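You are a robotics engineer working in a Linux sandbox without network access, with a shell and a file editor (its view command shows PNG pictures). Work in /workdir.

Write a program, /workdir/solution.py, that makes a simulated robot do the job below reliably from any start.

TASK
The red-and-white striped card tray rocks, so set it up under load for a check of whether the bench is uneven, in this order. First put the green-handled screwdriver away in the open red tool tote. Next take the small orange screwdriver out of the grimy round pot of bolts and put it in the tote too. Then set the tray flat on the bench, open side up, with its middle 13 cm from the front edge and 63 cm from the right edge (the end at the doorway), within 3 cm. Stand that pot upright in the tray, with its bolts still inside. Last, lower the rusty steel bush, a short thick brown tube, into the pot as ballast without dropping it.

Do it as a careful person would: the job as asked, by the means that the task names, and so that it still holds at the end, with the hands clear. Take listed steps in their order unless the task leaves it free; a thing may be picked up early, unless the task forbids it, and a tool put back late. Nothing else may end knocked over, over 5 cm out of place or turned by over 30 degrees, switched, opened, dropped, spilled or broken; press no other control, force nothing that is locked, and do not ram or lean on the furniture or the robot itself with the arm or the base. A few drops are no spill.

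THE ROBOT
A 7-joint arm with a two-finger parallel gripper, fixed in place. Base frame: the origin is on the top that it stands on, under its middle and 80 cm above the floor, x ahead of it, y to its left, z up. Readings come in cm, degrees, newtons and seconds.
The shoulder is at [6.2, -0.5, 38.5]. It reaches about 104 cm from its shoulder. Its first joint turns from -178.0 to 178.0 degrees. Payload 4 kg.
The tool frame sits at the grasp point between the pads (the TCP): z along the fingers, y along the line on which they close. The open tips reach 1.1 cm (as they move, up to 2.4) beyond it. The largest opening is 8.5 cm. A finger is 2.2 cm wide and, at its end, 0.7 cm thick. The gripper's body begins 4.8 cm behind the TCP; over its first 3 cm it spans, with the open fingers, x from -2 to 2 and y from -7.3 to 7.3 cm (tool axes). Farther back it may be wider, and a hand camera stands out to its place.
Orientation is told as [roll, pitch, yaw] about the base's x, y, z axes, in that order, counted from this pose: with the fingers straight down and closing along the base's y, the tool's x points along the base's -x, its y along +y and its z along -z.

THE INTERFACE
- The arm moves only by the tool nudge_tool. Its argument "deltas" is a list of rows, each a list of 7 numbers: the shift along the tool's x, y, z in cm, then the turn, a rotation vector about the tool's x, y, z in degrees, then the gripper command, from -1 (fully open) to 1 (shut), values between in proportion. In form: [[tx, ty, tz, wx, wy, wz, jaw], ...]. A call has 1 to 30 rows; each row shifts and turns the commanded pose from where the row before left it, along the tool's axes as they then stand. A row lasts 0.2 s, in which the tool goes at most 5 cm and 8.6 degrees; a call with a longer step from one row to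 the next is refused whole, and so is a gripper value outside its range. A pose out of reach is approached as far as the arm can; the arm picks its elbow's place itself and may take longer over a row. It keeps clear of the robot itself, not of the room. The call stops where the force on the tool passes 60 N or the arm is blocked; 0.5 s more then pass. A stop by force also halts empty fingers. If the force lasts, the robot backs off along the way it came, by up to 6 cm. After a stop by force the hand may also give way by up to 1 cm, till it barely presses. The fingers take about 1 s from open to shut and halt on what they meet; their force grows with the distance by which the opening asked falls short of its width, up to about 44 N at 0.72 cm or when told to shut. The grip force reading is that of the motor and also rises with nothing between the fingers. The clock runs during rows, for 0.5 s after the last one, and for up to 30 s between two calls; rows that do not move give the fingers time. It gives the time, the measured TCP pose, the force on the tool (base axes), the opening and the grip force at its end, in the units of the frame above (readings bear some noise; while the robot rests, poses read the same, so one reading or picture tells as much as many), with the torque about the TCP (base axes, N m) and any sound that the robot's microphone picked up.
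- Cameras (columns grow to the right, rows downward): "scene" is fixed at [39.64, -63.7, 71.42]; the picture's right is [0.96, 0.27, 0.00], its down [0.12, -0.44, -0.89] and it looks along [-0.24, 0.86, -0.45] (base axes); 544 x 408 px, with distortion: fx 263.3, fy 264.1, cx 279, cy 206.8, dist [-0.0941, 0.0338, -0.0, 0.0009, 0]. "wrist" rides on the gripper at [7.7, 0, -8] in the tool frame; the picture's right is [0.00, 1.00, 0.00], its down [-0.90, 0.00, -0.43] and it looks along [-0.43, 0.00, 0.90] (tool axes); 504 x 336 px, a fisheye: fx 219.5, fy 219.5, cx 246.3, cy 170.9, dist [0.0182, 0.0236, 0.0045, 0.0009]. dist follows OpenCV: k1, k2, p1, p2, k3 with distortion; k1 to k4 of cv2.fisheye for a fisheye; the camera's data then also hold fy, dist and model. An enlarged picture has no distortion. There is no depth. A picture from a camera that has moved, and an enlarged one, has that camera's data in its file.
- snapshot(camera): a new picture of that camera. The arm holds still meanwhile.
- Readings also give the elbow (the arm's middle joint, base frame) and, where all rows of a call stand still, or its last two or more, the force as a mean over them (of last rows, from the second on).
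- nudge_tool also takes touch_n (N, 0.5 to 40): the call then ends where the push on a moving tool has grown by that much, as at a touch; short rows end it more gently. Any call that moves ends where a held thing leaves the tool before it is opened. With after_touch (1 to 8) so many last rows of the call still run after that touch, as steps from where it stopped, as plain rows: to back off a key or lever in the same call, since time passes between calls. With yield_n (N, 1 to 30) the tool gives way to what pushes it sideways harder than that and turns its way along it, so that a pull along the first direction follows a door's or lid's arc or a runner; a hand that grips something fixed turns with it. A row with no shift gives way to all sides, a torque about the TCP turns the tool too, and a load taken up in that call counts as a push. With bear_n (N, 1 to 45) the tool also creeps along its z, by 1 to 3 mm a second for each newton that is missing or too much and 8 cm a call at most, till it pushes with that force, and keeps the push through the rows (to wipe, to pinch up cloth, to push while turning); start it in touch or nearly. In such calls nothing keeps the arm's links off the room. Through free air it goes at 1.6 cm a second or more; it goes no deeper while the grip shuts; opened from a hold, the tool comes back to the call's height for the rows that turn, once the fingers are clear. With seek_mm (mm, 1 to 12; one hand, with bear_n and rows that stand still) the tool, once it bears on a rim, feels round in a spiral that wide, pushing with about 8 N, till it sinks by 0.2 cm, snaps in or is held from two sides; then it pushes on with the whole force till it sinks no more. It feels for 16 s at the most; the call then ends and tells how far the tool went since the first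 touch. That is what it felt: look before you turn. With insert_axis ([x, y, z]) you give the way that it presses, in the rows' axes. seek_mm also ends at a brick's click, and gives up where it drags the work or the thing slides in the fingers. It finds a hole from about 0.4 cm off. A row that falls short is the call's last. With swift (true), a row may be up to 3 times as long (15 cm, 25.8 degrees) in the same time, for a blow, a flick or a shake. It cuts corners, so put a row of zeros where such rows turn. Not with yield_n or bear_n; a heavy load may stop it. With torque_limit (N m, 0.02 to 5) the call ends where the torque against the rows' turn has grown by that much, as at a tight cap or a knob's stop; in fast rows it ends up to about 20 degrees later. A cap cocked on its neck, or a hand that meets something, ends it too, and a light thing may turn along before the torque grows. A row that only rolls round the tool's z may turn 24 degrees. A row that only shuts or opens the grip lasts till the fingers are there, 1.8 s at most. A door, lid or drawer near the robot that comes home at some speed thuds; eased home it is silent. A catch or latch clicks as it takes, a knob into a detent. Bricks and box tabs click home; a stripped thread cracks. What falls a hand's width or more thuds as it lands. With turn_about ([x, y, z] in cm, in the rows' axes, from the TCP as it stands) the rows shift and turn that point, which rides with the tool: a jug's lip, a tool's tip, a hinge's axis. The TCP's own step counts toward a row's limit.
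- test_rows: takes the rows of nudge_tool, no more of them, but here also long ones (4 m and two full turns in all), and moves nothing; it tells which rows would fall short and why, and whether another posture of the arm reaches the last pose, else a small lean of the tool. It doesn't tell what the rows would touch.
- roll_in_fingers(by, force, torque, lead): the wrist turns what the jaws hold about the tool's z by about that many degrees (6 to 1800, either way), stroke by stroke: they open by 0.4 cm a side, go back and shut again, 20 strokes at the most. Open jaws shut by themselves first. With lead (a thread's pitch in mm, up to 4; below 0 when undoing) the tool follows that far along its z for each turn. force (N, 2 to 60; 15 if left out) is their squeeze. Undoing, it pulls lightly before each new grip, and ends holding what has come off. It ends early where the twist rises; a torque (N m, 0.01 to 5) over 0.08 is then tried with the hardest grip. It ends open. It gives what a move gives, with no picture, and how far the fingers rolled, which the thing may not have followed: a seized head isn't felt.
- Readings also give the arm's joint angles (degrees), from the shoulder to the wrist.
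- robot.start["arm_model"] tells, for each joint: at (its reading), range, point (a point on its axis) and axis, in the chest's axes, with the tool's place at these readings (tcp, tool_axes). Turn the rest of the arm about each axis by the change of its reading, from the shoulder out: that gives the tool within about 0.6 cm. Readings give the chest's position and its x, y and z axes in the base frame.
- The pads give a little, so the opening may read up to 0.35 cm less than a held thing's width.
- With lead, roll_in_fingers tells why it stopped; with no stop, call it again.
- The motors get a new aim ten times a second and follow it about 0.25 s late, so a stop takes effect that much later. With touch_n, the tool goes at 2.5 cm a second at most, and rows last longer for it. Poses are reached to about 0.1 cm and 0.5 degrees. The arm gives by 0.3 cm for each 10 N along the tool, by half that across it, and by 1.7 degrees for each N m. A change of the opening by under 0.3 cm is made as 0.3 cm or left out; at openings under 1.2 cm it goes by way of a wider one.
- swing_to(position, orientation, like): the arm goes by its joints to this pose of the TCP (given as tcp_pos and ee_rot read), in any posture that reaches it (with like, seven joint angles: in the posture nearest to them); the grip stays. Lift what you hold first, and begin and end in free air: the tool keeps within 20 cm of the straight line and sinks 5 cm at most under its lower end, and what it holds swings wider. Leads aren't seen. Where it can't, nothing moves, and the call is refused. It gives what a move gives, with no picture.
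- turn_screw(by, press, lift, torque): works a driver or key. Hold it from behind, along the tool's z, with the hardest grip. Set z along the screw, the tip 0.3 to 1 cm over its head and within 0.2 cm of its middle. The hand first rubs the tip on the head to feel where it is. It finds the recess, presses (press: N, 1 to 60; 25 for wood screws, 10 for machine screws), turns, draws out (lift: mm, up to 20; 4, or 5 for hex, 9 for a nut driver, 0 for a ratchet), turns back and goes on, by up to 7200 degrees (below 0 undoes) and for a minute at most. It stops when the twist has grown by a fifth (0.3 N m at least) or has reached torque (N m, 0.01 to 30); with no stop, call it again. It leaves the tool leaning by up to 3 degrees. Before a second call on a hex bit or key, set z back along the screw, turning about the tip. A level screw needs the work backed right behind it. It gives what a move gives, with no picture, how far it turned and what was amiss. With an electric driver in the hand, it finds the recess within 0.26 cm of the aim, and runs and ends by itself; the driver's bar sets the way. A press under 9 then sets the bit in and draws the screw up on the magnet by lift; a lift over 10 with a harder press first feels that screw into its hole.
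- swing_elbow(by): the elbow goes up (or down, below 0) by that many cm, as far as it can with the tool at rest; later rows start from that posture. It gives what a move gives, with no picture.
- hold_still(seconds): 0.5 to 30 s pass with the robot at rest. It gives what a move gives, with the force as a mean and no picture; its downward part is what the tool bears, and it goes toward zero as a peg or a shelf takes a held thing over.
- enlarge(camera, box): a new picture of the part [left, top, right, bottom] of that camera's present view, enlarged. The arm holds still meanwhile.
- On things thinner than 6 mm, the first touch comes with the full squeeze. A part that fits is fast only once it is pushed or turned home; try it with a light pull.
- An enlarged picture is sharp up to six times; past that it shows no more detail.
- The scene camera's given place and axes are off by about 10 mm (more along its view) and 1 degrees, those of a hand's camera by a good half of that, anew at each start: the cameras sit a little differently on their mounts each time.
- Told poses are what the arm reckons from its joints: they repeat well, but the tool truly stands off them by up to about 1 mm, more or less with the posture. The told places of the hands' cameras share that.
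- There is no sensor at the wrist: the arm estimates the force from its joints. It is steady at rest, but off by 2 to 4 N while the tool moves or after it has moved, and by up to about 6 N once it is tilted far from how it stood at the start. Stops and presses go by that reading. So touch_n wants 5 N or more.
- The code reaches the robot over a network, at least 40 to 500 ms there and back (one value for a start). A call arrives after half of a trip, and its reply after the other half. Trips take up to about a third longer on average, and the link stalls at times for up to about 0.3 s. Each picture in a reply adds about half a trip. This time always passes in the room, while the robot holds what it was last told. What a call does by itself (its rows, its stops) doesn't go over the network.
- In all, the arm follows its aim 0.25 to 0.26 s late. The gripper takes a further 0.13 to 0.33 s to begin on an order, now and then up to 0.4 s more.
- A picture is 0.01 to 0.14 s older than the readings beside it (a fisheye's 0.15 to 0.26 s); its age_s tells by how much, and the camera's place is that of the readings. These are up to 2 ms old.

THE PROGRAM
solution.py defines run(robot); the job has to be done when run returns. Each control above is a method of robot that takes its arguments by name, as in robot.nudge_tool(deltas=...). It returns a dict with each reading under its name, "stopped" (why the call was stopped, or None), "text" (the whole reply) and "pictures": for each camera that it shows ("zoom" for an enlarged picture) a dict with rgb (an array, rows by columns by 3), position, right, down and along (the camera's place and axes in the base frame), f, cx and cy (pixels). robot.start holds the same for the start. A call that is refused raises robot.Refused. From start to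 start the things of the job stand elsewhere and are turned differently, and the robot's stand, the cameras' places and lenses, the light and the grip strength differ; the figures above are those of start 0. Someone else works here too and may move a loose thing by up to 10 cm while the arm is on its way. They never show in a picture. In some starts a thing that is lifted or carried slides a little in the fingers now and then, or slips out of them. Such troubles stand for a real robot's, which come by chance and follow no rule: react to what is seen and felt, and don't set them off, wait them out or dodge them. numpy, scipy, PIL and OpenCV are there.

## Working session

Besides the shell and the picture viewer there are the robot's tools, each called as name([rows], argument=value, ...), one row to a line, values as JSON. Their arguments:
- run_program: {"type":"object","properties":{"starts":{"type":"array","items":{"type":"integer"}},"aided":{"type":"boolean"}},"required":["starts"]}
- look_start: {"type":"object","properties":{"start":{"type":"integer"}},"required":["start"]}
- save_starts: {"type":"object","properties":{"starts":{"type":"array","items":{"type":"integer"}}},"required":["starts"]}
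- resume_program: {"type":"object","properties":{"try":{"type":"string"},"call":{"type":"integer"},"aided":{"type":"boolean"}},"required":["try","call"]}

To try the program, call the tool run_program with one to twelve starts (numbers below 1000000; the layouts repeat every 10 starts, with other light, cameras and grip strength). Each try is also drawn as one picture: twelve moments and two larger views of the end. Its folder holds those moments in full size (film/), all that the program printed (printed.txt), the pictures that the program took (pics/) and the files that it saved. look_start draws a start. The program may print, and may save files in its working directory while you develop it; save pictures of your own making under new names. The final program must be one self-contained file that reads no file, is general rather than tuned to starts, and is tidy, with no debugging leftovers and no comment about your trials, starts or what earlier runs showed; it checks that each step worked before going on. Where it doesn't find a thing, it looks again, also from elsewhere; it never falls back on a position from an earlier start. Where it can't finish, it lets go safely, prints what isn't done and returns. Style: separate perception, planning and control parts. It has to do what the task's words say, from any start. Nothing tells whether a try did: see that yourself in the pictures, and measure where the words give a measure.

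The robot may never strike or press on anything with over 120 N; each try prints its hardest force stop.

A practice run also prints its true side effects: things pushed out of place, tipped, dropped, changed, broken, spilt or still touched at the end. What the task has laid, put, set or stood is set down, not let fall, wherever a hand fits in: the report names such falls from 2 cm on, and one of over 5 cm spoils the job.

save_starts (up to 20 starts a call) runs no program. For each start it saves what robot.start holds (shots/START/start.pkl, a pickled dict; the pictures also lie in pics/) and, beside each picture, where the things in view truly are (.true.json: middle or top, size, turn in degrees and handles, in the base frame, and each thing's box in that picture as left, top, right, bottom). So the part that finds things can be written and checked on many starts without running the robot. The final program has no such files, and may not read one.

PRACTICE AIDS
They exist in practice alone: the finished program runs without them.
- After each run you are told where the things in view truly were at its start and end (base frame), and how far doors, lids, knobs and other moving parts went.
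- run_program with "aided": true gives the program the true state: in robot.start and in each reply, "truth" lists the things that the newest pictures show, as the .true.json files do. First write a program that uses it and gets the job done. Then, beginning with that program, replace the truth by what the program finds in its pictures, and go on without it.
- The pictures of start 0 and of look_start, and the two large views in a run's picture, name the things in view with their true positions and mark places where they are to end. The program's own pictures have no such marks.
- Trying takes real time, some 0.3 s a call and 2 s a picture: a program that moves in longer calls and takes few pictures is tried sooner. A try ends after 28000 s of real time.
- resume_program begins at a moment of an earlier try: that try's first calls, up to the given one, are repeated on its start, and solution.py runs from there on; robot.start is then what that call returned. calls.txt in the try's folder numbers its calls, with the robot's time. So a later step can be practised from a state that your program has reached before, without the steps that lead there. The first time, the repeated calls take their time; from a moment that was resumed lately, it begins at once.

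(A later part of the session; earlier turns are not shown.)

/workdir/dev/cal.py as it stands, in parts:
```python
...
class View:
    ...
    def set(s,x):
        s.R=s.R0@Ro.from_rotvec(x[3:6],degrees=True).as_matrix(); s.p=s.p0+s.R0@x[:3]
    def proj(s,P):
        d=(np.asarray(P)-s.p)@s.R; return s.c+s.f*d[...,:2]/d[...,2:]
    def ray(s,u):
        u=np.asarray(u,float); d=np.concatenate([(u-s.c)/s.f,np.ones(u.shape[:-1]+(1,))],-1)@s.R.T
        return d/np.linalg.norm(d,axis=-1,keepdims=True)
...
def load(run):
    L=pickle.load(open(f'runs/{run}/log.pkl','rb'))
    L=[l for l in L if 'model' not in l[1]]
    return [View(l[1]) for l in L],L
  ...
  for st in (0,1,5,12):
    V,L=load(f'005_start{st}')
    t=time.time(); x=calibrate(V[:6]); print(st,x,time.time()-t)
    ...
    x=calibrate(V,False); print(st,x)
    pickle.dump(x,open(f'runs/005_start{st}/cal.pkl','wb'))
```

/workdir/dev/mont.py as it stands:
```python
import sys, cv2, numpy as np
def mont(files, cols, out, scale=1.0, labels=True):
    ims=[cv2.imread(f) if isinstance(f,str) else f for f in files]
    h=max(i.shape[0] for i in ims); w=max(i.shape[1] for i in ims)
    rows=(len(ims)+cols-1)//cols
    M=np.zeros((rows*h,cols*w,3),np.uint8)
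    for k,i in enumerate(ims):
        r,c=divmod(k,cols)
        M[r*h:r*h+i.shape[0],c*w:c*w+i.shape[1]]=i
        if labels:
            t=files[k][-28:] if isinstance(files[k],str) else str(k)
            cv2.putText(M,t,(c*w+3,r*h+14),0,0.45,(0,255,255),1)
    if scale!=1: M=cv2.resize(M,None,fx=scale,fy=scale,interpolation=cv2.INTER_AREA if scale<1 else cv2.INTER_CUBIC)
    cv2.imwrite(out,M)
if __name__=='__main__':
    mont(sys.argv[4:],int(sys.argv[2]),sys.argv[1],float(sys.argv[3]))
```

View /workdir/view/a.png

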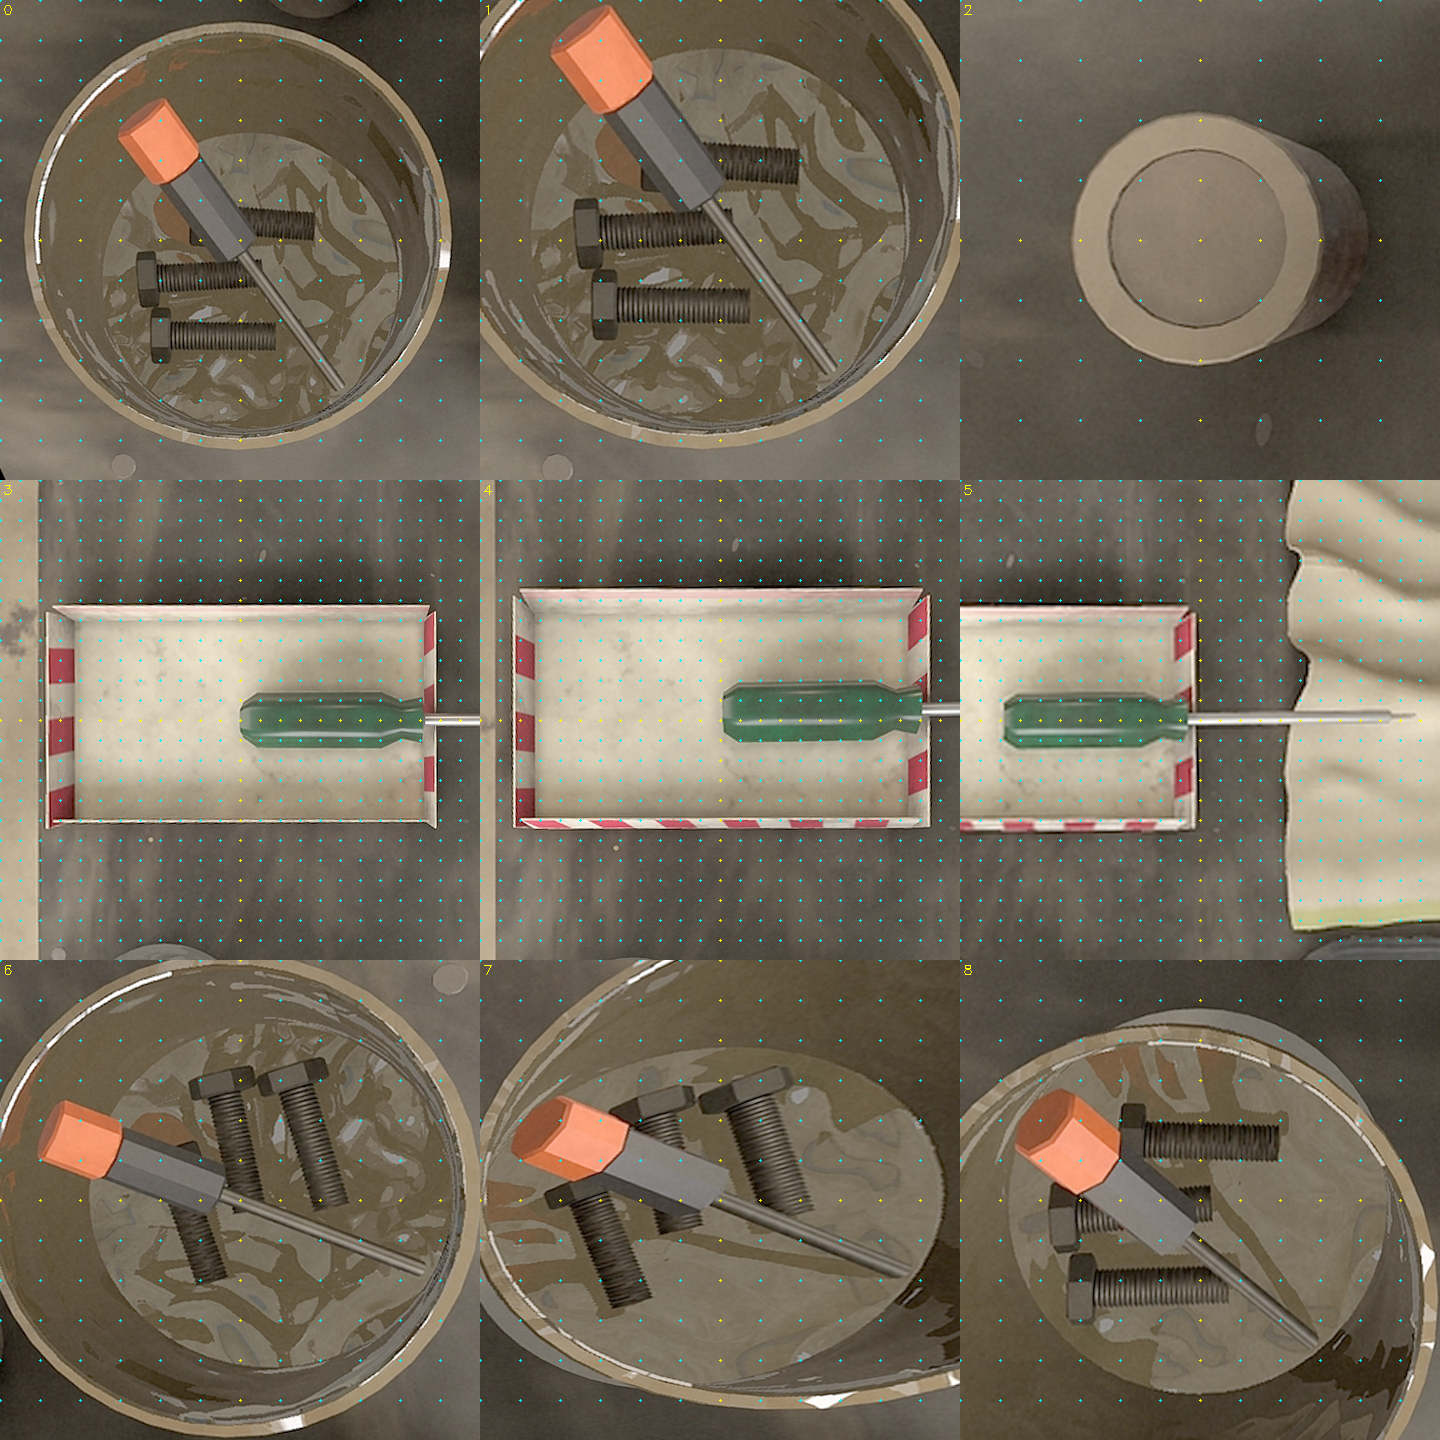

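View /workdir/view/b.png

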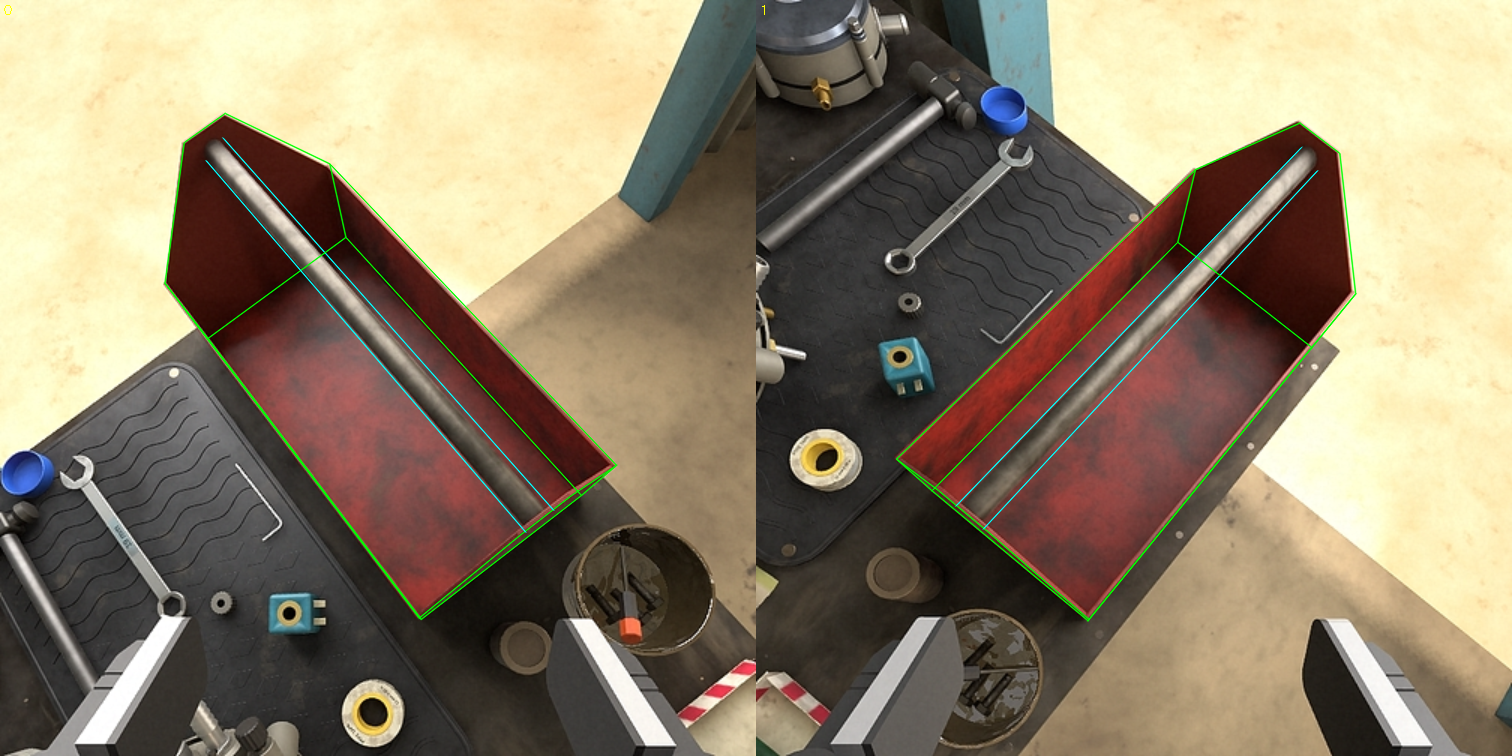

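```bash
cd /workdir; cat > dev/geo.py <<'E'
import numpy as np
from scipy.spatial.transform import Rotation as Ro
def box(lo,hi,step=0.7):
    ax=[np.linspace(a,b,max(2,int(np.ceil(abs(b-a)/step))+1)) for a,b in zip(lo,hi)]
    G=np.stack(np.meshgrid(*ax,indexing='ij'),-1); m=np.ones(G.shape[:3],bool); m[1:-1,1:-1,1:-1]=False
    return G[m]
def link(a,b,r,hx):
    a,b=np.array(a),np.array(b); t=(b-a)/np.linalg.norm(b-a); n=np.array([-t[1],t[0]])
    s=np.linspace(0,1,9)[:,None]; c=a+(b-a)*s
    an=np.radians(np.arange(0,360,45)); ring=r*np.c_[np.cos(an),np.sin(an)]
    yz=np.vstack([c+r*n,c-r*n,a+ring,b+ring])
    return np.vstack([np.c_[np.full(len(yz),x),yz] for x in np.linspace(-hx,hx,4)])
def hand(w):
    ye=w/2+0.75; ze=-7.65+np.sqrt(5.7**2-(ye-1.3)**2); tip=ze+4.4
    kn=(np.interp(w,[0,2.5,4,8.5],[5.4,5.75,6.0,6.35]),np.interp(w,[0,2.5,4,8.5],[-6.4,-6.9,-7.3,-8.7]))
    f=np.vstack([box((-1.1,w/2,tip-3.75),(1.1,w/2+.7,tip)),box((-.8,w/2+.7,tip-4.4),(.8,w/2+1.3,tip-.6)),
       link((ye+1.7,ze-.6),kn,.65,1.35),link((ye,ze),(1.3,-7.65),.6,1.95),link((3,-8.3),kn,.7,.7)])
    an=np.radians(np.arange(0,360,12))
    cyl=np.vstack([np.c_[3.75*np.cos(an),3.75*np.sin(an),np.full(len(an),z)] for z in np.arange(-10,-31,-.8)])
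    return np.vstack([f,f*[1,-1,1],box((-2,-4.3,-10.5),(2,4.3,-7)),box((-2,-2,-7),(2,2,-4.8)),cyl,
      box((-5.4,-1.7,-12),(-3.1,1.7,-8.4)),box((6.5,-1.3,-11.5),(9.7,1.3,-8.3)),box((3.7,-.6,-12.6),(6.8,.6,-10.2)),box((3.5,-4.6,-16.5),(7.7,4.6,-13.7))])
def sbox(P,c,h):
    d=np.abs(P-c)-h; return np.linalg.norm(np.maximum(d,0),axis=-1)+np.minimum(d.max(-1),0)
def tote(P,ends=True):
    x,y,z=np.abs(P[...,0]),np.abs(P[...,1]),P[...,2]
    wall=np.hypot(np.maximum(np.abs(y-9.85)-.15,0),np.maximum(z-9,0))
    bar=np.hypot(y,z-16.4)-.95
    d=np.minimum(wall,bar)
    if ends:
        d=np.hypot(np.maximum(d,0),np.maximum(x-20.6,0))
        g=np.maximum.reduce([y-10,z-18,((y-10)*9+(z-9)*8)/12.04])
        d=np.minimum(d,np.hypot(np.maximum(np.abs(x-19.85)-.15,0),np.maximum(g,0)))
    return d
def RR(roll,pitch,yaw=0,spin=0):
    return Ro.from_euler('zyx',[spin,-pitch,0],degrees=True).as_matrix() if False else Ro.from_euler('x',roll,degrees=True).as_matrix()@Ro.from_euler('z',yaw,degrees=True).as_matrix()@Ro.from_euler('y',-pitch,degrees=True).as_matrix()@np.diag([1.,-1,-1])
if __name__=='__main__':
  import heapq
  ys=np.arange(-14,6.1,.25); zs=np.arange(1.5,16.1,.5); rs=np.arange(0,61,2.5)
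  for w,pitch,yaw in [(2.5,25,0),(3.6,25,0),(3.6,35,0),(3.6,25,20),(3.6,25,-20),(3.6,35,-20),(3.6,35,20)]:
    H=hand(w); C=np.zeros((len(ys),len(zs),len(rs))); low=np.zeros(len(rs))
    for k,r in enumerate(rs):
        Q=(H-[0,0,1.1])@RR(r,pitch,yaw).T; low[k]=Q[:,2].min()
        yz=np.unique(np.round(Q[:,1:]*8)/8,axis=0); Q=np.c_[np.zeros(len(yz)),yz]
        for j,z in enumerate(zs):
            C[:,j,k]=tote(Q[None]+np.c_[0*ys,ys,0*ys+z][:,None],False).min(1)
    best=np.full(C.shape,-9.); h=[]
    for i in range(len(ys)):
        for k in range(len(rs)): best[i,-1,k]=C[i,-1,k]; h.append((-C[i,-1,k],i,len(zs)-1,k))
    heapq.heapify(h)
    while h:
        c,i,j,k=heapq.heappop(h); c=-c
        if c<best[i,j,k] or c<0.2: continue
        for a in(-1,0,1):
          for b in(-1,0,1):
            for d in(-1,0,1):
                n=(i+a,j+b,k+d)
                if 0<=n[0]<len(ys) and 0<=n[1]<len(zs) and 0<=n[2]<len(rs):
                    v=min(c,C[n])
                    if v>best[n]: best[n]=v; heapq.heappush(h,(-v,*n))
    print('w',w,'pitch',pitch,'yaw',yaw)
    for k in range(4,len(rs),2):
        j=int(np.argmin(np.abs(zs+low[k]-.3))); i=best[:,j,k].argmax()
        if best[i,j,k]>0.2: print('  roll',rs[k],'z',zs[j],'y',ys[i],'path',best[i,j,k].round(2),'end',C[i,j,k].round(2))
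E
time python3 dev/geo.py
```

```text
w 2.5 pitch 25 yaw 0
  roll 20.0 z 2.5 y -14.0 path 0.5 end 0.5
  roll 25.0 z 2.5 y -14.0 path 1.07 end 1.07
  roll 30.0 z 2.5 y -14.0 path 1.25 end 1.25
  roll 35.0 z 3.0 y -14.0 path 1.38 end 1.38
  roll 40.0 z 3.0 y -14.0 path 1.38 end 1.38
  roll 45.0 z 3.0 y -14.0 path 1.5 end 1.5
  roll 50.0 z 3.0 y -14.0 path 1.5 end 1.5
  roll 55.0 z 3.0 y -14.0 path 1.5 end 1.5
  roll 60.0 z 3.0 y -14.0 path 1.63 end 1.63
w 3.6 pitch 25 yaw 0
  roll 20.0 z 2.5 y -14.0 path 0.25 end 0.25
  roll 25.0 z 3.0 y -14.0 path 0.75 end 0.75
  roll 30.0 z 3.0 y -14.0 path 0.88 end 0.88
  roll 35.0 z 3.0 y -14.0 path 1.0 end 1.0
  roll 40.0 z 3.0 y -14.0 path 1.0 end 1.0
  roll 45.0 z 3.0 y -14.0 path 1.13 end 1.13
  roll 50.0 z 3.0 y -14.0 path 1.25 end 1.25
  roll 55.0 z 3.5 y -14.0 path 1.25 end 1.25
  roll 60.0 z 3.5 y -14.0 path 1.38 end 1.38
w 3.6 pitch 35 yaw 0
  roll 25.0 z 3.0 y -14.0 path 0.5 end 0.5
  roll 30.0 z 3.0 y -14.0 path 0.88 end 0.88
  roll 35.0 z 3.0 y -14.0 path 0.88 end 0.88
  roll 40.0 z 3.0 y -14.0 path 1.0 end 1.0
  roll 45.0 z 3.0 y -14.0 path 1.13 end 1.13
  roll 50.0 z 3.5 y -14.0 path 1.13 end 1.13
  roll 55.0 z 3.5 y -14.0 path 1.25 end 1.25
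  roll 60.0 z 3.5 y -14.0 path 1.38 end 1.38
w 3.6 pitch 25 yaw 20
  roll 15.0 z 2.5 y -14.0 path 0.63 end 0.63
  roll 20.0 z 2.5 y -14.0 path 0.88 end 0.88
  roll 25.0 z 3.0 y -14.0 path 1.0 end 1.0
  roll 30.0 z 3.0 y -14.0 path 1.13 end 1.13
  roll 35.0 z 3.0 y -14.0 path 1.25 end 1.25
  roll 40.0 z 3.0 y -14.0 path 1.38 end 1.38
  roll 45.0 z 3.0 y -14.0 path 1.38 end 1.38
  roll 50.0 z 3.0 y -14.0 path 1.38 end 1.38
  roll 55.0 z 3.5 y -14.0 path 1.5 end 1.5
  roll 60.0 z 3.5 y -14.0 path 1.5 end 1.5
w 3.6 pitch 25 yaw -20
  roll 30.0 z 2.5 y -14.0 path 0.63 end 0.63
  roll 35.0 z 3.0 y -14.0 path 1.0 end 1.0
  roll 40.0 z 3.0 y -14.0 path 1.13 end 1.13
  roll 45.0 z 3.0 y -14.0 path 1.13 end 1.13
  roll 50.0 z 3.0 y -14.0 path 1.13 end 1.13
  roll 55.0 z 3.0 y -14.0 path 1.25 end 1.25
  roll 60.0 z 3.0 y -14.0 path 1.38 end 1.38
w 3.6 pitch 35 yaw -20
  roll 35.0 z 3.0 y -14.0 path 0.63 end 0.63
  roll 40.0 z 3.0 y -14.0 path 1.0 end 1.0
  roll 45.0 z 3.0 y -14.0 path 1.13 end 1.13
  roll 50.0 z 3.0 y -14.0 path 1.25 end 1.25
  roll 55.0 z 3.0 y -14.0 path 1.25 end 1.25
  roll 60.0 z 3.0 y -14.0 path 1.38 end 1.38
w 3.6 pitch 35 yaw 20
  roll 10.0 z 2.5 y -14.0 path 0.38 end 0.38
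  roll 15.0 z 2.5 y -14.0 path 0.88 end 0.88
  roll 20.0 z 2.5 y -14.0 path 0.88 end 0.88
  roll 25.0 z 3.0 y -14.0 path 1.0 end 1.0
  roll 30.0 z 3.0 y -14.0 path 1.13 end 1.13
  roll 35.0 z 3.0 y -14.0 path 1.13 end 1.13
  roll 40.0 z 3.0 y -14.0 path 1.25 end 1.25
  roll 45.0 z 3.0 y -14.0 path 1.25 end 1.25
  roll 50.0 z 3.0 y -14.0 path 1.25 end 1.25
  roll 55.0 z 3.5 y -14.0 path 1.38 end 1.38
  roll 60.0 z 4.5 y -14.0 path 1.5 end 1.5
real	0m53.765s
user	0m37.666s
sys	0m16.246s
```

```bash
cd /workdir; sed -i 's/i=best\[:,j,k\].argmax()/i=np.where(ys>-8,best[:,j,k],-9).argmax()/; s/for k in range(4,len(rs),2)/for k in range(2,len(rs)-4,2)/' dev/geo.py; time python3 dev/geo.py
```

```text
w 2.5 pitch 25 yaw 0
  roll 20.0 z 2.5 y -14.0 path 0.5 end 0.5
  roll 25.0 z 2.5 y -14.0 path 1.07 end 1.07
  roll 30.0 z 2.5 y -14.0 path 1.25 end 1.25
  roll 35.0 z 3.0 y -14.0 path 1.38 end 1.38
  roll 40.0 z 3.0 y -14.0 path 1.38 end 1.38
  roll 45.0 z 3.0 y -14.0 path 1.5 end 1.5
  roll 50.0 z 3.0 y -14.0 path 1.5 end 1.5
w 3.6 pitch 25 yaw 0
  roll 20.0 z 2.5 y -14.0 path 0.25 end 0.25
  roll 25.0 z 3.0 y -14.0 path 0.75 end 0.75
  roll 30.0 z 3.0 y -14.0 path 0.88 end 0.88
  roll 35.0 z 3.0 y -14.0 path 1.0 end 1.0
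  roll 40.0 z 3.0 y -14.0 path 1.0 end 1.0
  roll 45.0 z 3.0 y -14.0 path 1.13 end 1.13
  roll 50.0 z 3.0 y -14.0 path 1.25 end 1.25
w 3.6 pitch 35 yaw 0
  roll 25.0 z 3.0 y -14.0 path 0.5 end 0.5
  roll 30.0 z 3.0 y -14.0 path 0.88 end 0.88
  roll 35.0 z 3.0 y -14.0 path 0.88 end 0.88
  roll 40.0 z 3.0 y -14.0 path 1.0 end 1.0
  roll 45.0 z 3.0 y -14.0 path 1.13 end 1.13
  roll 50.0 z 3.5 y -14.0 path 1.13 end 1.13
w 3.6 pitch 25 yaw 20
  roll 15.0 z 2.5 y -14.0 path 0.63 end 0.63
  roll 20.0 z 2.5 y -14.0 path 0.88 end 0.88
  roll 25.0 z 3.0 y -14.0 path 1.0 end 1.0
  roll 30.0 z 3.0 y -14.0 path 1.13 end 1.13
  roll 35.0 z 3.0 y -14.0 path 1.25 end 1.25
  roll 40.0 z 3.0 y -14.0 path 1.38 end 1.38
  roll 45.0 z 3.0 y -14.0 path 1.38 end 1.38
  roll 50.0 z 3.0 y -14.0 path 1.38 end 1.38
w 3.6 pitch 25 yaw -20
  roll 30.0 z 2.5 y -14.0 path 0.63 end 0.63
  roll 35.0 z 3.0 y -14.0 path 1.0 end 1.0
  roll 40.0 z 3.0 y -14.0 path 1.13 end 1.13
  roll 45.0 z 3.0 y -14.0 path 1.13 end 1.13
  roll 50.0 z 3.0 y -14.0 path 1.13 end 1.13
w 3.6 pitch 35 yaw -20
  roll 35.0 z 3.0 y -14.0 path 0.63 end 0.63
  roll 40.0 z 3.0 y -14.0 path 1.0 end 1.0
  roll 45.0 z 3.0 y -14.0 path 1.13 end 1.13
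  roll 50.0 z 3.0 y -14.0 path 1.25 end 1.25
w 3.6 pitch 35 yaw 20
  roll 10.0 z 2.5 y -14.0 path 0.38 end 0.38
  roll 15.0 z 2.5 y -14.0 path 0.88 end 0.88
  roll 20.0 z 2.5 y -14.0 path 0.88 end 0.88
  roll 25.0 z 3.0 y -14.0 path 1.0 end 1.0
  roll 30.0 z 3.0 y -14.0 path 1.13 end 1.13
  roll 35.0 z 3.0 y -14.0 path 1.13 end 1.13
  roll 40.0 z 3.0 y -14.0 path 1.25 end 1.25
  roll 45.0 z 3.0 y -14.0 path 1.25 end 1.25
  roll 50.0 z 3.0 y -14.0 path 1.25 end 1.25
real	0m52.880s
user	0m36.988s
sys	0m16.049s
```

```bash
cd /workdir; cat > dev/geo2.py <<'E'
import sys; sys.path.insert(0,'dev')
from geo import *
from scipy.optimize import differential_evolution
np.set_printoptions(suppress=True,precision=2,linewidth=200)
def rod(prof):
    pts=[];an=np.radians(np.arange(0,360,45))
    for s0,s1,r in prof:
        for s in np.linspace(s0,s1,int((s1-s0)/.7)+2): pts.append(np.c_[np.full(8,s),r*np.cos(an),r*np.sin(an)])
    return np.vstack(pts)
GREEN=rod([(0,9.2,1.35),(9.2,20.3,.3)]); ORANGE=rod([(0,4.8,.8),(4.8,10.2,.2)])
def E(ax,a): return Ro.from_euler(ax,a,degrees=True).as_matrix()
def tool_in_rod(gam,sig):
    return E('y',-gam)@np.diag([sig,-sig,-1.])
def config(x,sig,obj,H,depth):
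    px,py,psi,rho,gam,s=x
    Rr=E('z',psi)@E('x',rho); R=Rr@tool_in_rod(gam,sig)
    Q=(H-[0,0,depth])@R.T; O=(obj-[s,0,0])@Rr.T
    z=0.3-min(Q[:,2].min(),O[:,2].min()); p=np.array([px,py,z])
    return Q+p,O+p,p,R
if __name__=='__main__':
  H=hand(3.6)[::2]
  for sig in (1,-1):
   for psi in (10,20,30,40,50,60,70):
    def cost(v,show=False):
        x=[v[0],v[1],psi,v[2],v[3],v[4]]
        Q,O,p,R=config(x,sig,GREEN,H,1.2)
        c=tote(Q).min(); co=min(tote(O).min(),9.7-np.abs(O[:,1]).max())
        wr=p-32.2*R[:,2]+[95,0,0]; reach=np.linalg.norm(wr-[6.2,0,38.5])
        if show: print(sig,'x',np.array(x),'clear',round(c,2),round(co,2),'z',p[2].round(2),'reach',reach.round(1),'axis',R[:,2])
        return -min(c,co)+max(0,reach-71)*.3+max(0,p[2]-3)
    r=differential_evolution(cost,[(-14,0),(-8,4),(-45,45),(-40,45),(2.5,6)],maxiter=40,popsize=12,seed=1,polish=False)
    cost(r.x,True)
E
time python3 dev/geo2.py
```

```text
1 x [-4.74  2.61 10.   33.65 37.33  5.13] clear 1.78 4.17 z 2.59 reach 70.4 axis [ 0.52  0.54 -0.66]
1 x [ -4.72  -2.25  20.   -43.96  17.4    4.11] clear 1.9 4.78 z 2.61 reach 70.6 axis [ 0.51 -0.52 -0.69]
1 x [ -2.22  -0.59  30.   -42.89  19.16   5.2 ] clear 1.62 2.48 z 2.6 reach 69.5 axis [ 0.61 -0.39 -0.69]
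1 x [ -3.75  -0.9   40.   -40.49   8.13   5.87] clear 1.09 1.1 z 2.42 reach 70.3 axis [ 0.52 -0.4  -0.75]
1 x [ -5.3   -3.36  50.   -42.41  -4.52   4.18] clear 0.37 0.52 z 2.41 reach 70.8 axis [ 0.46 -0.49 -0.74]
1 x [-12.5   -3.92  60.   -25.56  14.32   5.11] clear 0.0 0.32 z 2.29 reach 61.3 axis [ 0.49  0.01 -0.87]
1 x [ -9.39  -4.07  70.   -22.45  26.69   5.64] clear 0.0 -0.1 z 2.36 reach 66.3 axis [ 0.47  0.31 -0.83]
-1 x [-9.87  1.41 10.   28.12 44.8   3.39] clear 0.0 5.07 z 2.53 reach 62.0 axis [ 0.64  0.45 -0.63]
-1 x [-12.35  -5.57  20.    30.21  36.79   4.69] clear 0.0 1.3 z 2.54 reach 68.7 axis [ 0.42  0.58 -0.69]
-1 x [-11.43  -5.96  30.   -23.19  32.21   3.8 ] clear 0.0 0.75 z 2.41 reach 58.4 axis [ 0.63 -0.02 -0.78]
-1 x [ -4.52  -1.37  40.   -26.78  42.97   3.71] clear 0.0 0.19 z 2.51 reach 62.9 axis [ 0.73  0.19 -0.65]
-1 x [ -5.23  -3.7   50.   -33.03  12.46   4.27] clear 0.0 0.94 z 2.39 reach 66.7 axis [ 0.55 -0.18 -0.82]
-1 x [ -3.41  -4.64  60.   -22.9   18.62   4.51] clear 0.56 0.53 z 2.29 reach 70.8 axis [ 0.48  0.09 -0.87]
-1 x [ -9.39  -4.07  70.   -22.45  26.69   5.64] clear 0.42 -0.1 z 2.36 reach 66.3 axis [ 0.47  0.31 -0.83]
real	0m5.756s
user	0m5.757s
sys	0m0.095s
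```

```bash
cd /workdir; cat > dev/geo3.py <<'E'
import sys; sys.path.insert(0,'dev')
from geo2 import *
import cv2, itertools
from scipy import ndimage as ni
S=8
def cmap(Q):
    # clearance for grasp point at (y,z), y in[-22,8], z in[0,24]
    N=64*S; im=np.ones((N,N),np.uint8); ij=np.round((Q[:,1:]+32)*S).astype(int); ij=ij[((ij>=0)&(ij<N)).all(1)]
    im[ij[:,0],ij[:,1]]=0
    im=cv2.morphologyEx(im,cv2.MORPH_OPEN,np.ones((7,7),np.uint8))
    D=cv2.distanceTransform(im,cv2.DIST_L2,5)/S
    W=np.minimum.accumulate(D,axis=1)
    ys=np.arange(-22*S,8*S); zs=np.arange(0,24*S)
    g=lambda M,y,z: M[np.ix_(np.clip(round((y+32)*S)-ys,0,N-1),np.clip(round((z+32)*S)-zs,0,N-1))]
    return np.minimum.reduce([g(D,0,16.4)-.95,g(W,-9.85,9)-.15,g(W,9.85,9)-.15])
def widest(C,z):
    j=int(z*S); lo,hi=-.2,2.5; res=None
    for _ in range(6):
        t=(lo+hi)/2; lab,n=ni.label(C>t); l=lab[0,-1]
        ok=np.nonzero((lab[:,j]==l)&(np.arange(len(C))>13*S))[0] if l else []
        if len(ok): lo=t; res=ok[C[ok,j].argmax()]/S-22
        else: hi=t
    return lo,res
if __name__=='__main__':
  for name,obj,w,s0,depth in(('green',GREEN,3.5,3.5,1.2),('orange',ORANGE,2.5,2.4,1.5)):
    H=hand(w); out=[]
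    for sig,psi,rho,gam in itertools.product((1,-1),range(-20,121,10) if name=='orange' else range(-10,71,10),range(-45,46,15),range(-30,46,15)):
        Q,O,p,R=config([0,0,psi,rho,gam,s0],sig,obj,H,depth)
        if R[0,2]<0.2: continue
        c,y=widest(cmap(np.vstack([Q,O])-p),p[2])
        out.append((c,sig,psi,rho,gam,y,p[2].round(1),R[:,2]))
    out.sort(key=lambda t:-t[0])
    print(name)
    for o in out[:14]: print(round(o[0],2),*o[1:])
E
time python3 dev/geo3.py
```

```text
green
0.01 -1 60 -15 15 -5.125 2.3 [ 0.35  0.1  -0.93]
-0.03 -1 60 -30 30 -5.0 2.8 [ 0.62  0.22 -0.75]
-0.16 1 -10 -45 30 -5.125 3.1 [ 0.39 -0.69 -0.61]
-0.16 1 -10 -45 45 -5.5 3.1 [ 0.61 -0.62 -0.5 ]
-0.16 1 -10 -30 30 -1.5 2.8 [ 0.42 -0.51 -0.75]
-0.16 1 -10 -30 45 -1.5 2.9 [ 0.63 -0.47 -0.61]
-0.16 1 -10 -15 15 0.625 2.3 [ 0.21 -0.29 -0.93]
-0.16 1 -10 -15 30 0.375 2.4 [ 0.45 -0.31 -0.84]
-0.16 1 -10 -15 45 0.75 2.5 [ 0.66 -0.3  -0.68]
-0.16 1 -10 0 15 -8.875 1.7 [ 0.25 -0.04 -0.97]
-0.16 1 -10 0 30 -8.875 1.8 [ 0.49 -0.09 -0.87]
-0.16 1 -10 0 45 -8.875 1.9 [ 0.7  -0.12 -0.71]
-0.16 1 -10 15 15 -8.875 2.3 [ 0.3   0.2  -0.93]
-0.16 1 -10 15 30 -8.875 2.4 [ 0.53  0.13 -0.84]
orange
1.19 -1 90 -15 15 -4.0 1.9 [ 0.25  0.26 -0.93]
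1.11 -1 80 -15 15 -4.625 1.9 [ 0.29  0.21 -0.93]
1.07 -1 80 -30 15 -4.75 2.3 [ 0.52  0.17 -0.84]
1.02 -1 90 -30 15 -3.625 2.3 [ 0.48  0.26 -0.84]
0.85 -1 100 -15 15 -3.375 1.9 [ 0.2   0.3  -0.93]
0.81 -1 100 -30 15 -2.5 2.3 [ 0.43  0.34 -0.84]
0.6 -1 70 -15 15 -4.875 1.9 [ 0.32  0.16 -0.93]
0.56 -1 70 -30 15 -5.5 2.3 [ 0.54  0.08 -0.84]
0.52 -1 100 -45 0 -4.125 2.3 [ 0.7   0.12 -0.71]
0.52 -1 110 -30 15 -1.375 2.3 [ 0.37  0.41 -0.84]
0.43 1 90 -15 -30 0.75 2.1 [ 0.22 -0.5  -0.84]
0.43 -1 70 -15 30 -2.75 2.1 [ 0.38  0.39 -0.84]
0.43 -1 80 -15 30 -2.875 2.1 [ 0.31  0.45 -0.84]
0.43 -1 90 -45 0 -5.75 2.3 [ 0.71 -0.   -0.71]
real	0m6.363s
user	0m5.772s
sys	0m0.712s
```

```bash
cd /workdir; cat > dev/geo4.py <<'E'
import sys; sys.path.insert(0,'dev')
from geo2 import *
from scipy.optimize import least_squares, minimize
import time
def pose(v,gam,sig):
    Rr=Ro.from_euler('xyz',[v[4],v[5],v[3]],degrees=True).as_matrix()
    return v[:3],Rr,Rr@tool_in_rod(gam,sig)
def evalp(W,gam,s,sig,H,obj,depth,n=6):
    T=np.vstack([W[i]+(W[i+1]-W[i])*t for i in range(len(W)-1) for t in np.arange(n)/n]+[W[-1]])
    Rr=Ro.from_euler('xyz',T[:,[4,5,3]],degrees=True).as_matrix(); R=Rr@tool_in_rod(gam,sig)
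    Q=(H-[0,0,depth])@R.transpose(0,2,1)+T[:,None,:3]; O=(obj-[s,0,0])@Rr.transpose(0,2,1)+T[:,None,:3]
    return T,R,Q,O
def run(W0,gam0,s0,sig,obj,w,depth,margin,zmax,seed):
    H=hand(w); H=H[H[:,2]>-24][::2]; obj=obj[::2]
    rng=np.random.default_rng(seed); sc=np.tile([1,1,1,5,5,5.],len(W0)); sc=np.r_[sc,5,1]
    x0=np.r_[np.array(W0,float).ravel(),gam0,s0]; x0=x0+rng.normal(size=len(x0))*sc*(0.7 if seed else 0)
    def res(u,show=False):
        x=u*sc; W=x[:-2].reshape(-1,6); gam,s=x[-2:]
        T,R,Q,O=evalp(W,gam,s,sig,H,obj,depth)
        dq=tote(Q); do=tote(O); do[-1]=np.minimum(do[-1],9.7-np.abs(O[-1,:,1]))
        r=[np.sqrt((np.maximum(0,margin-dq)**4).sum(1)+1e-9),np.sqrt((np.maximum(0,margin-.4-do)**4).sum(1)+1e-9)]
        low=np.minimum(Q[...,2].min(1),O[...,2].min(1))
        wr=T[:,:3]-32.2*R[:,:,2]+[95,0,0]; reach=np.linalg.norm(wr-[6.2,0,38.5],axis=1)
        r+=[5*np.maximum(0,.3-low),[5*(low[-1]-.3),5*max(0,W[-1,2]-zmax),5*max(0,O[-1,-4:,2].mean()-2.0),2*max(0,22-W[0,2]),3*max(0,2.2-s),max(0,gam-32)],np.maximum(0,reach-69),0.01*np.diff(W/sc[:6],axis=0).ravel()]
        if show: print(np.round(W,1),'\ngam',gam.round(1),'s',s.round(2),'hand',dq.min().round(2),'obj',do.min().round(2),'reach',reach.max().round(1),R[-1,:,2],'\n',dq.min(1).round(1))
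        return np.concatenate(r)
    r=least_squares(res,x0/sc,max_nfev=60,diff_step=None,x_scale=1.0)
    return r.cost,lambda:res(r.x,True)
if __name__=='__main__':
    out=[run([(-6,-9,22,15,-10,0),(-6,-7,12,40,-15,0),(-6,-6,7,60,-20,0),(-6,-5,2.8,60,-20,0)],20,3.5,-1,GREEN,3.3,1.2,1.3,3.3,sd) for sd in range(6)]
    out.sort(key=lambda t:t[0]); print([round(o[0],2) for o in out])
    for o in out[:2]: o[1]()
E
time python3 dev/geo4.py
```

```text
[np.float64(0.08), np.float64(0.11), np.float64(0.12), np.float64(0.17), np.float64(0.22), np.float64(0.22)]
[[ -8.9 -13.1  22.   18.5 -12.1  10.7]
 [ -4.9  -7.9  13.   24.8  -4.    0.1]
 [ -6.9  -3.9   8.5  53.7 -24.9 -14.1]
 [ -5.9  -4.2   2.6  59.7 -25.    7.5]] 
gam 32.0 s 4.91 hand 0.93 obj 0.58 reach 69.0 [ 0.52  0.19 -0.83] 
 [10.4  9.   7.7  6.2  4.9  3.7  2.5  1.9  1.4  1.   1.5  1.9  1.2  1.5  1.1  1.1  1.   1.   0.9]
[[-10.9 -14.8  22.  -34.3  48.2  -0.2]
 [-13.   -7.2  13.1   4.7  32.3  -9.5]
 [ -9.2  -3.9   8.8  52.4  -3.7  -4.4]
 [ -3.1  -4.5   2.7  61.2 -29.1   7.9]] 
gam 32.0 s 4.73 hand 0.9 obj 0.57 reach 69.0 [ 0.57  0.17 -0.81] 
 [10.2  9.4  8.1  6.4  4.8  3.3  2.1  1.7  1.5  1.6  1.2  1.1  1.3  1.5  1.2  1.   0.9  0.9  1. ]
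real	0m28.684s
user	0m22.198s
sys	0m6.608s
```

```bash
cd /workdir; cat > dev/m3.py <<'E'
import sys; sys.path.insert(0,'dev')
from cal import *
np.set_printoptions(precision=0)
for st,yaw,tray,bush,tote in ((0,45,(27.5,-5),(37.7,8.6),92),(1,0,(42.4,-.6),(61,5.5),88),(5,0,(33.2,-2.1),(44.6,8.8),93),(12,45,(28.3,-2),(56,11.2),88)):
    V,L=load(f'005_start{st}'); x=pickle.load(open(f'runs/005_start{st}/cal.pkl','rb'))
    for v in V: v.set(x)
    R=Ro.from_euler('z',yaw,degrees=True).as_matrix()
    pts={'green':(tray[0],tray[1]+3,3),'cream':(tray[0],tray[1]-4,.2),'bushtop':(*bush,6.6),'cap':(57.1,-2.5,5.6),'bench':(50,-4,0),'floor':(50,-20,0),'cloth':(40,20,1),'tote':(tote,-3,.2)}
    print(st)
    for n,p in pts.items():
        s=''
        for v in V:
            u=v.proj(R@np.array(p)).round().astype(int)
            if (u>2).all() and (u<500).all(): s+=str(v.rgb[u[1]-1:u[1]+2,u[0]-1:u[0]+2].mean((0,1))).replace('.','')
        print('  ',n,s[:110])
    v=V[11]; im=v.rgb.astype(float); m=(im[...,0]>1.8*im[...,1])&(im[...,0]>80); print('   stripe',np.percentile(im[m],[10,50,90],axis=0).ravel())
    if st==0:
        # base plate corners
        def tri(obs):
            A=np.zeros((3,3));b=np.zeros(3)
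            for i,u in obs:
                d=V[i].ray(u); M=np.eye(3)-np.outer(d,d); A+=M; b+=M@V[i].p
            return np.linalg.solve(A,b)
        print('plate corner',tri([(10,((1351-1250)/.62,(351-312.5)/.62)),(11,((1604-1562.5)/.62,(545-312.5)/.62))])*10)
E
python3 dev/m3.py; python3 - <<'E'
import sys; sys.path.insert(0,'/workdir/dev')
from mont import *
a=cv2.imread('/workdir/shots/3/pics/000_scene.png')[220:380,0:220]; b=cv2.imread('/workdir/shots/7/pics/000_wrist.png')[0:160,0:220]; c=cv2.imread('/workdir/shots/8/pics/000_scene.png')[220:380,100:320]
mont([(255*(i/255.)**.6).astype('u1') for i in (a,b,c)],3,'/workdir/view/a.png',2.2,False)
E
```

```text
0
   green [41 53 40][33 47 34][41 57 40][40 57 41][33 49 33][33 47 32]
   cream [152 145 117][159 152 124][186 178 146][193 183 152][169 162 133][174 167 136]
   bushtop [83 72 55][88 75 59][105  90  69][108  94  74][97 84 65][99 85 67][102  90  72]
   cap [203  92  57][208  91  51][244 113  67][246 115  70][222 110  76][86 86 81][221 101  60][207 104  74]
   bench [37 33 26][39 36 30][49 45 37][49 46 38][40 37 28][40 37 29][36 33 26]
   floor [109  97  75][134 120  91][147 131  98][143 127  97][124 110  82]
   cloth [77 76 73][61 53 39][76 67 50][82 74 55]
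   tote [93 61 60][110  77  74][112  73  71]
   stripe [ 90.  28.  30. 129.  38.  43. 212.  81.  88.]
plate corner [117. 212.  59.]
1
   green [35 53 37][40 59 41][43 59 43][38 56 39][38 53 38][36 50 35]
   cream [182 169 138][195 180 148][204 190 157][206 190 156][215 200 164][197 183 152][186 173 143]
   bushtop [66 55 42][72 61 49][80 66 52][77 65 53][80 66 51][82 67 51][89 73 57][92 77 60]
   cap [230 102  63][246 103  58][253 115  71][245 111  66][254 125  86][103  98  92][246 111  65][253 125  87][255 1
   bench [45 38 31][52 45 38][52 43 36][52 45 36][54 45 37][98 93 88][46 39 33][50 42 34][61 52 42][51 44 37][46 39 32]
   floor [122 103  80][161 139 106][159 138 105][151 130  99][146 126  95]
   cloth [71 68 67][92 75 53][99 82 58][94 78 54]
   tote [105  65  63][63 55 48][131  86  84]
   stripe [ 91.  26.  24. 123.  36.  40. 176.  59.  68.]
5
   green [35 52 40][31 46 35][38 53 41][33 48 36][28 43 32][26 39 28]
   cream [156 149 128][161 154 134][186 177 153][179 171 147][171 163 142][161 154 134]
   bushtop [41 40 37][87 75 62][101  87  72][95 82 68][94 80 67][95 82 69][98 85 74][90 79 65]
   cap [196  86  54][209  89  52][237 104  62][225 102  64][238 116  84][138 141 148][222  97  58][245 122  89]
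   bench [34 31 27][36 33 29][44 40 36][42 38 33][44 40 35][38 35 29][43 39 32][44 42 38]
   floor [107  94  77][134 118  94][136 119  96][119 105  85][134 118  93][132 118  95]
   cloth [51 53 56][70 61 46][77 68 51][80 70 53][74 64 48]
   tote [108  62  64][125  79  80][120  66  68]
   stripe [ 87.  25.  31. 126.  47.  56. 193.  79.  86.]
12
   green [60 70 57][43 57 41][46 58 42][35 49 34][35 53 37][34 46 34]
   cream [196 182 155][186 173 147][180 168 142][178 166 140][173 161 136][161 150 127]
   bushtop [117 102  88][110  95  78][104  88  71][102  87  73][108  89  72][96 79 62][100  82  66][100  83  68]
   cap [208  97  69][237 101  62][238 102  62][229  99  63][242 113  80][82 78 76][237 101  62][255 120  87]
   bench [147 144 144][49 45 37][48 42 34][46 41 35][46 41 33][80 77 75][43 37 31][48 41 34]
   floor [18 17 16][162 139 108][143 121  96][142 119  93][129 110  88]
   cloth [79 66 48][76 64 47][68 56 42][72 61 44]
   tote [133 100 100][62 45 42][107  67  67]
   stripe [ 87.  25.  28. 126.  36.  42. 190.  73.  80.]
```

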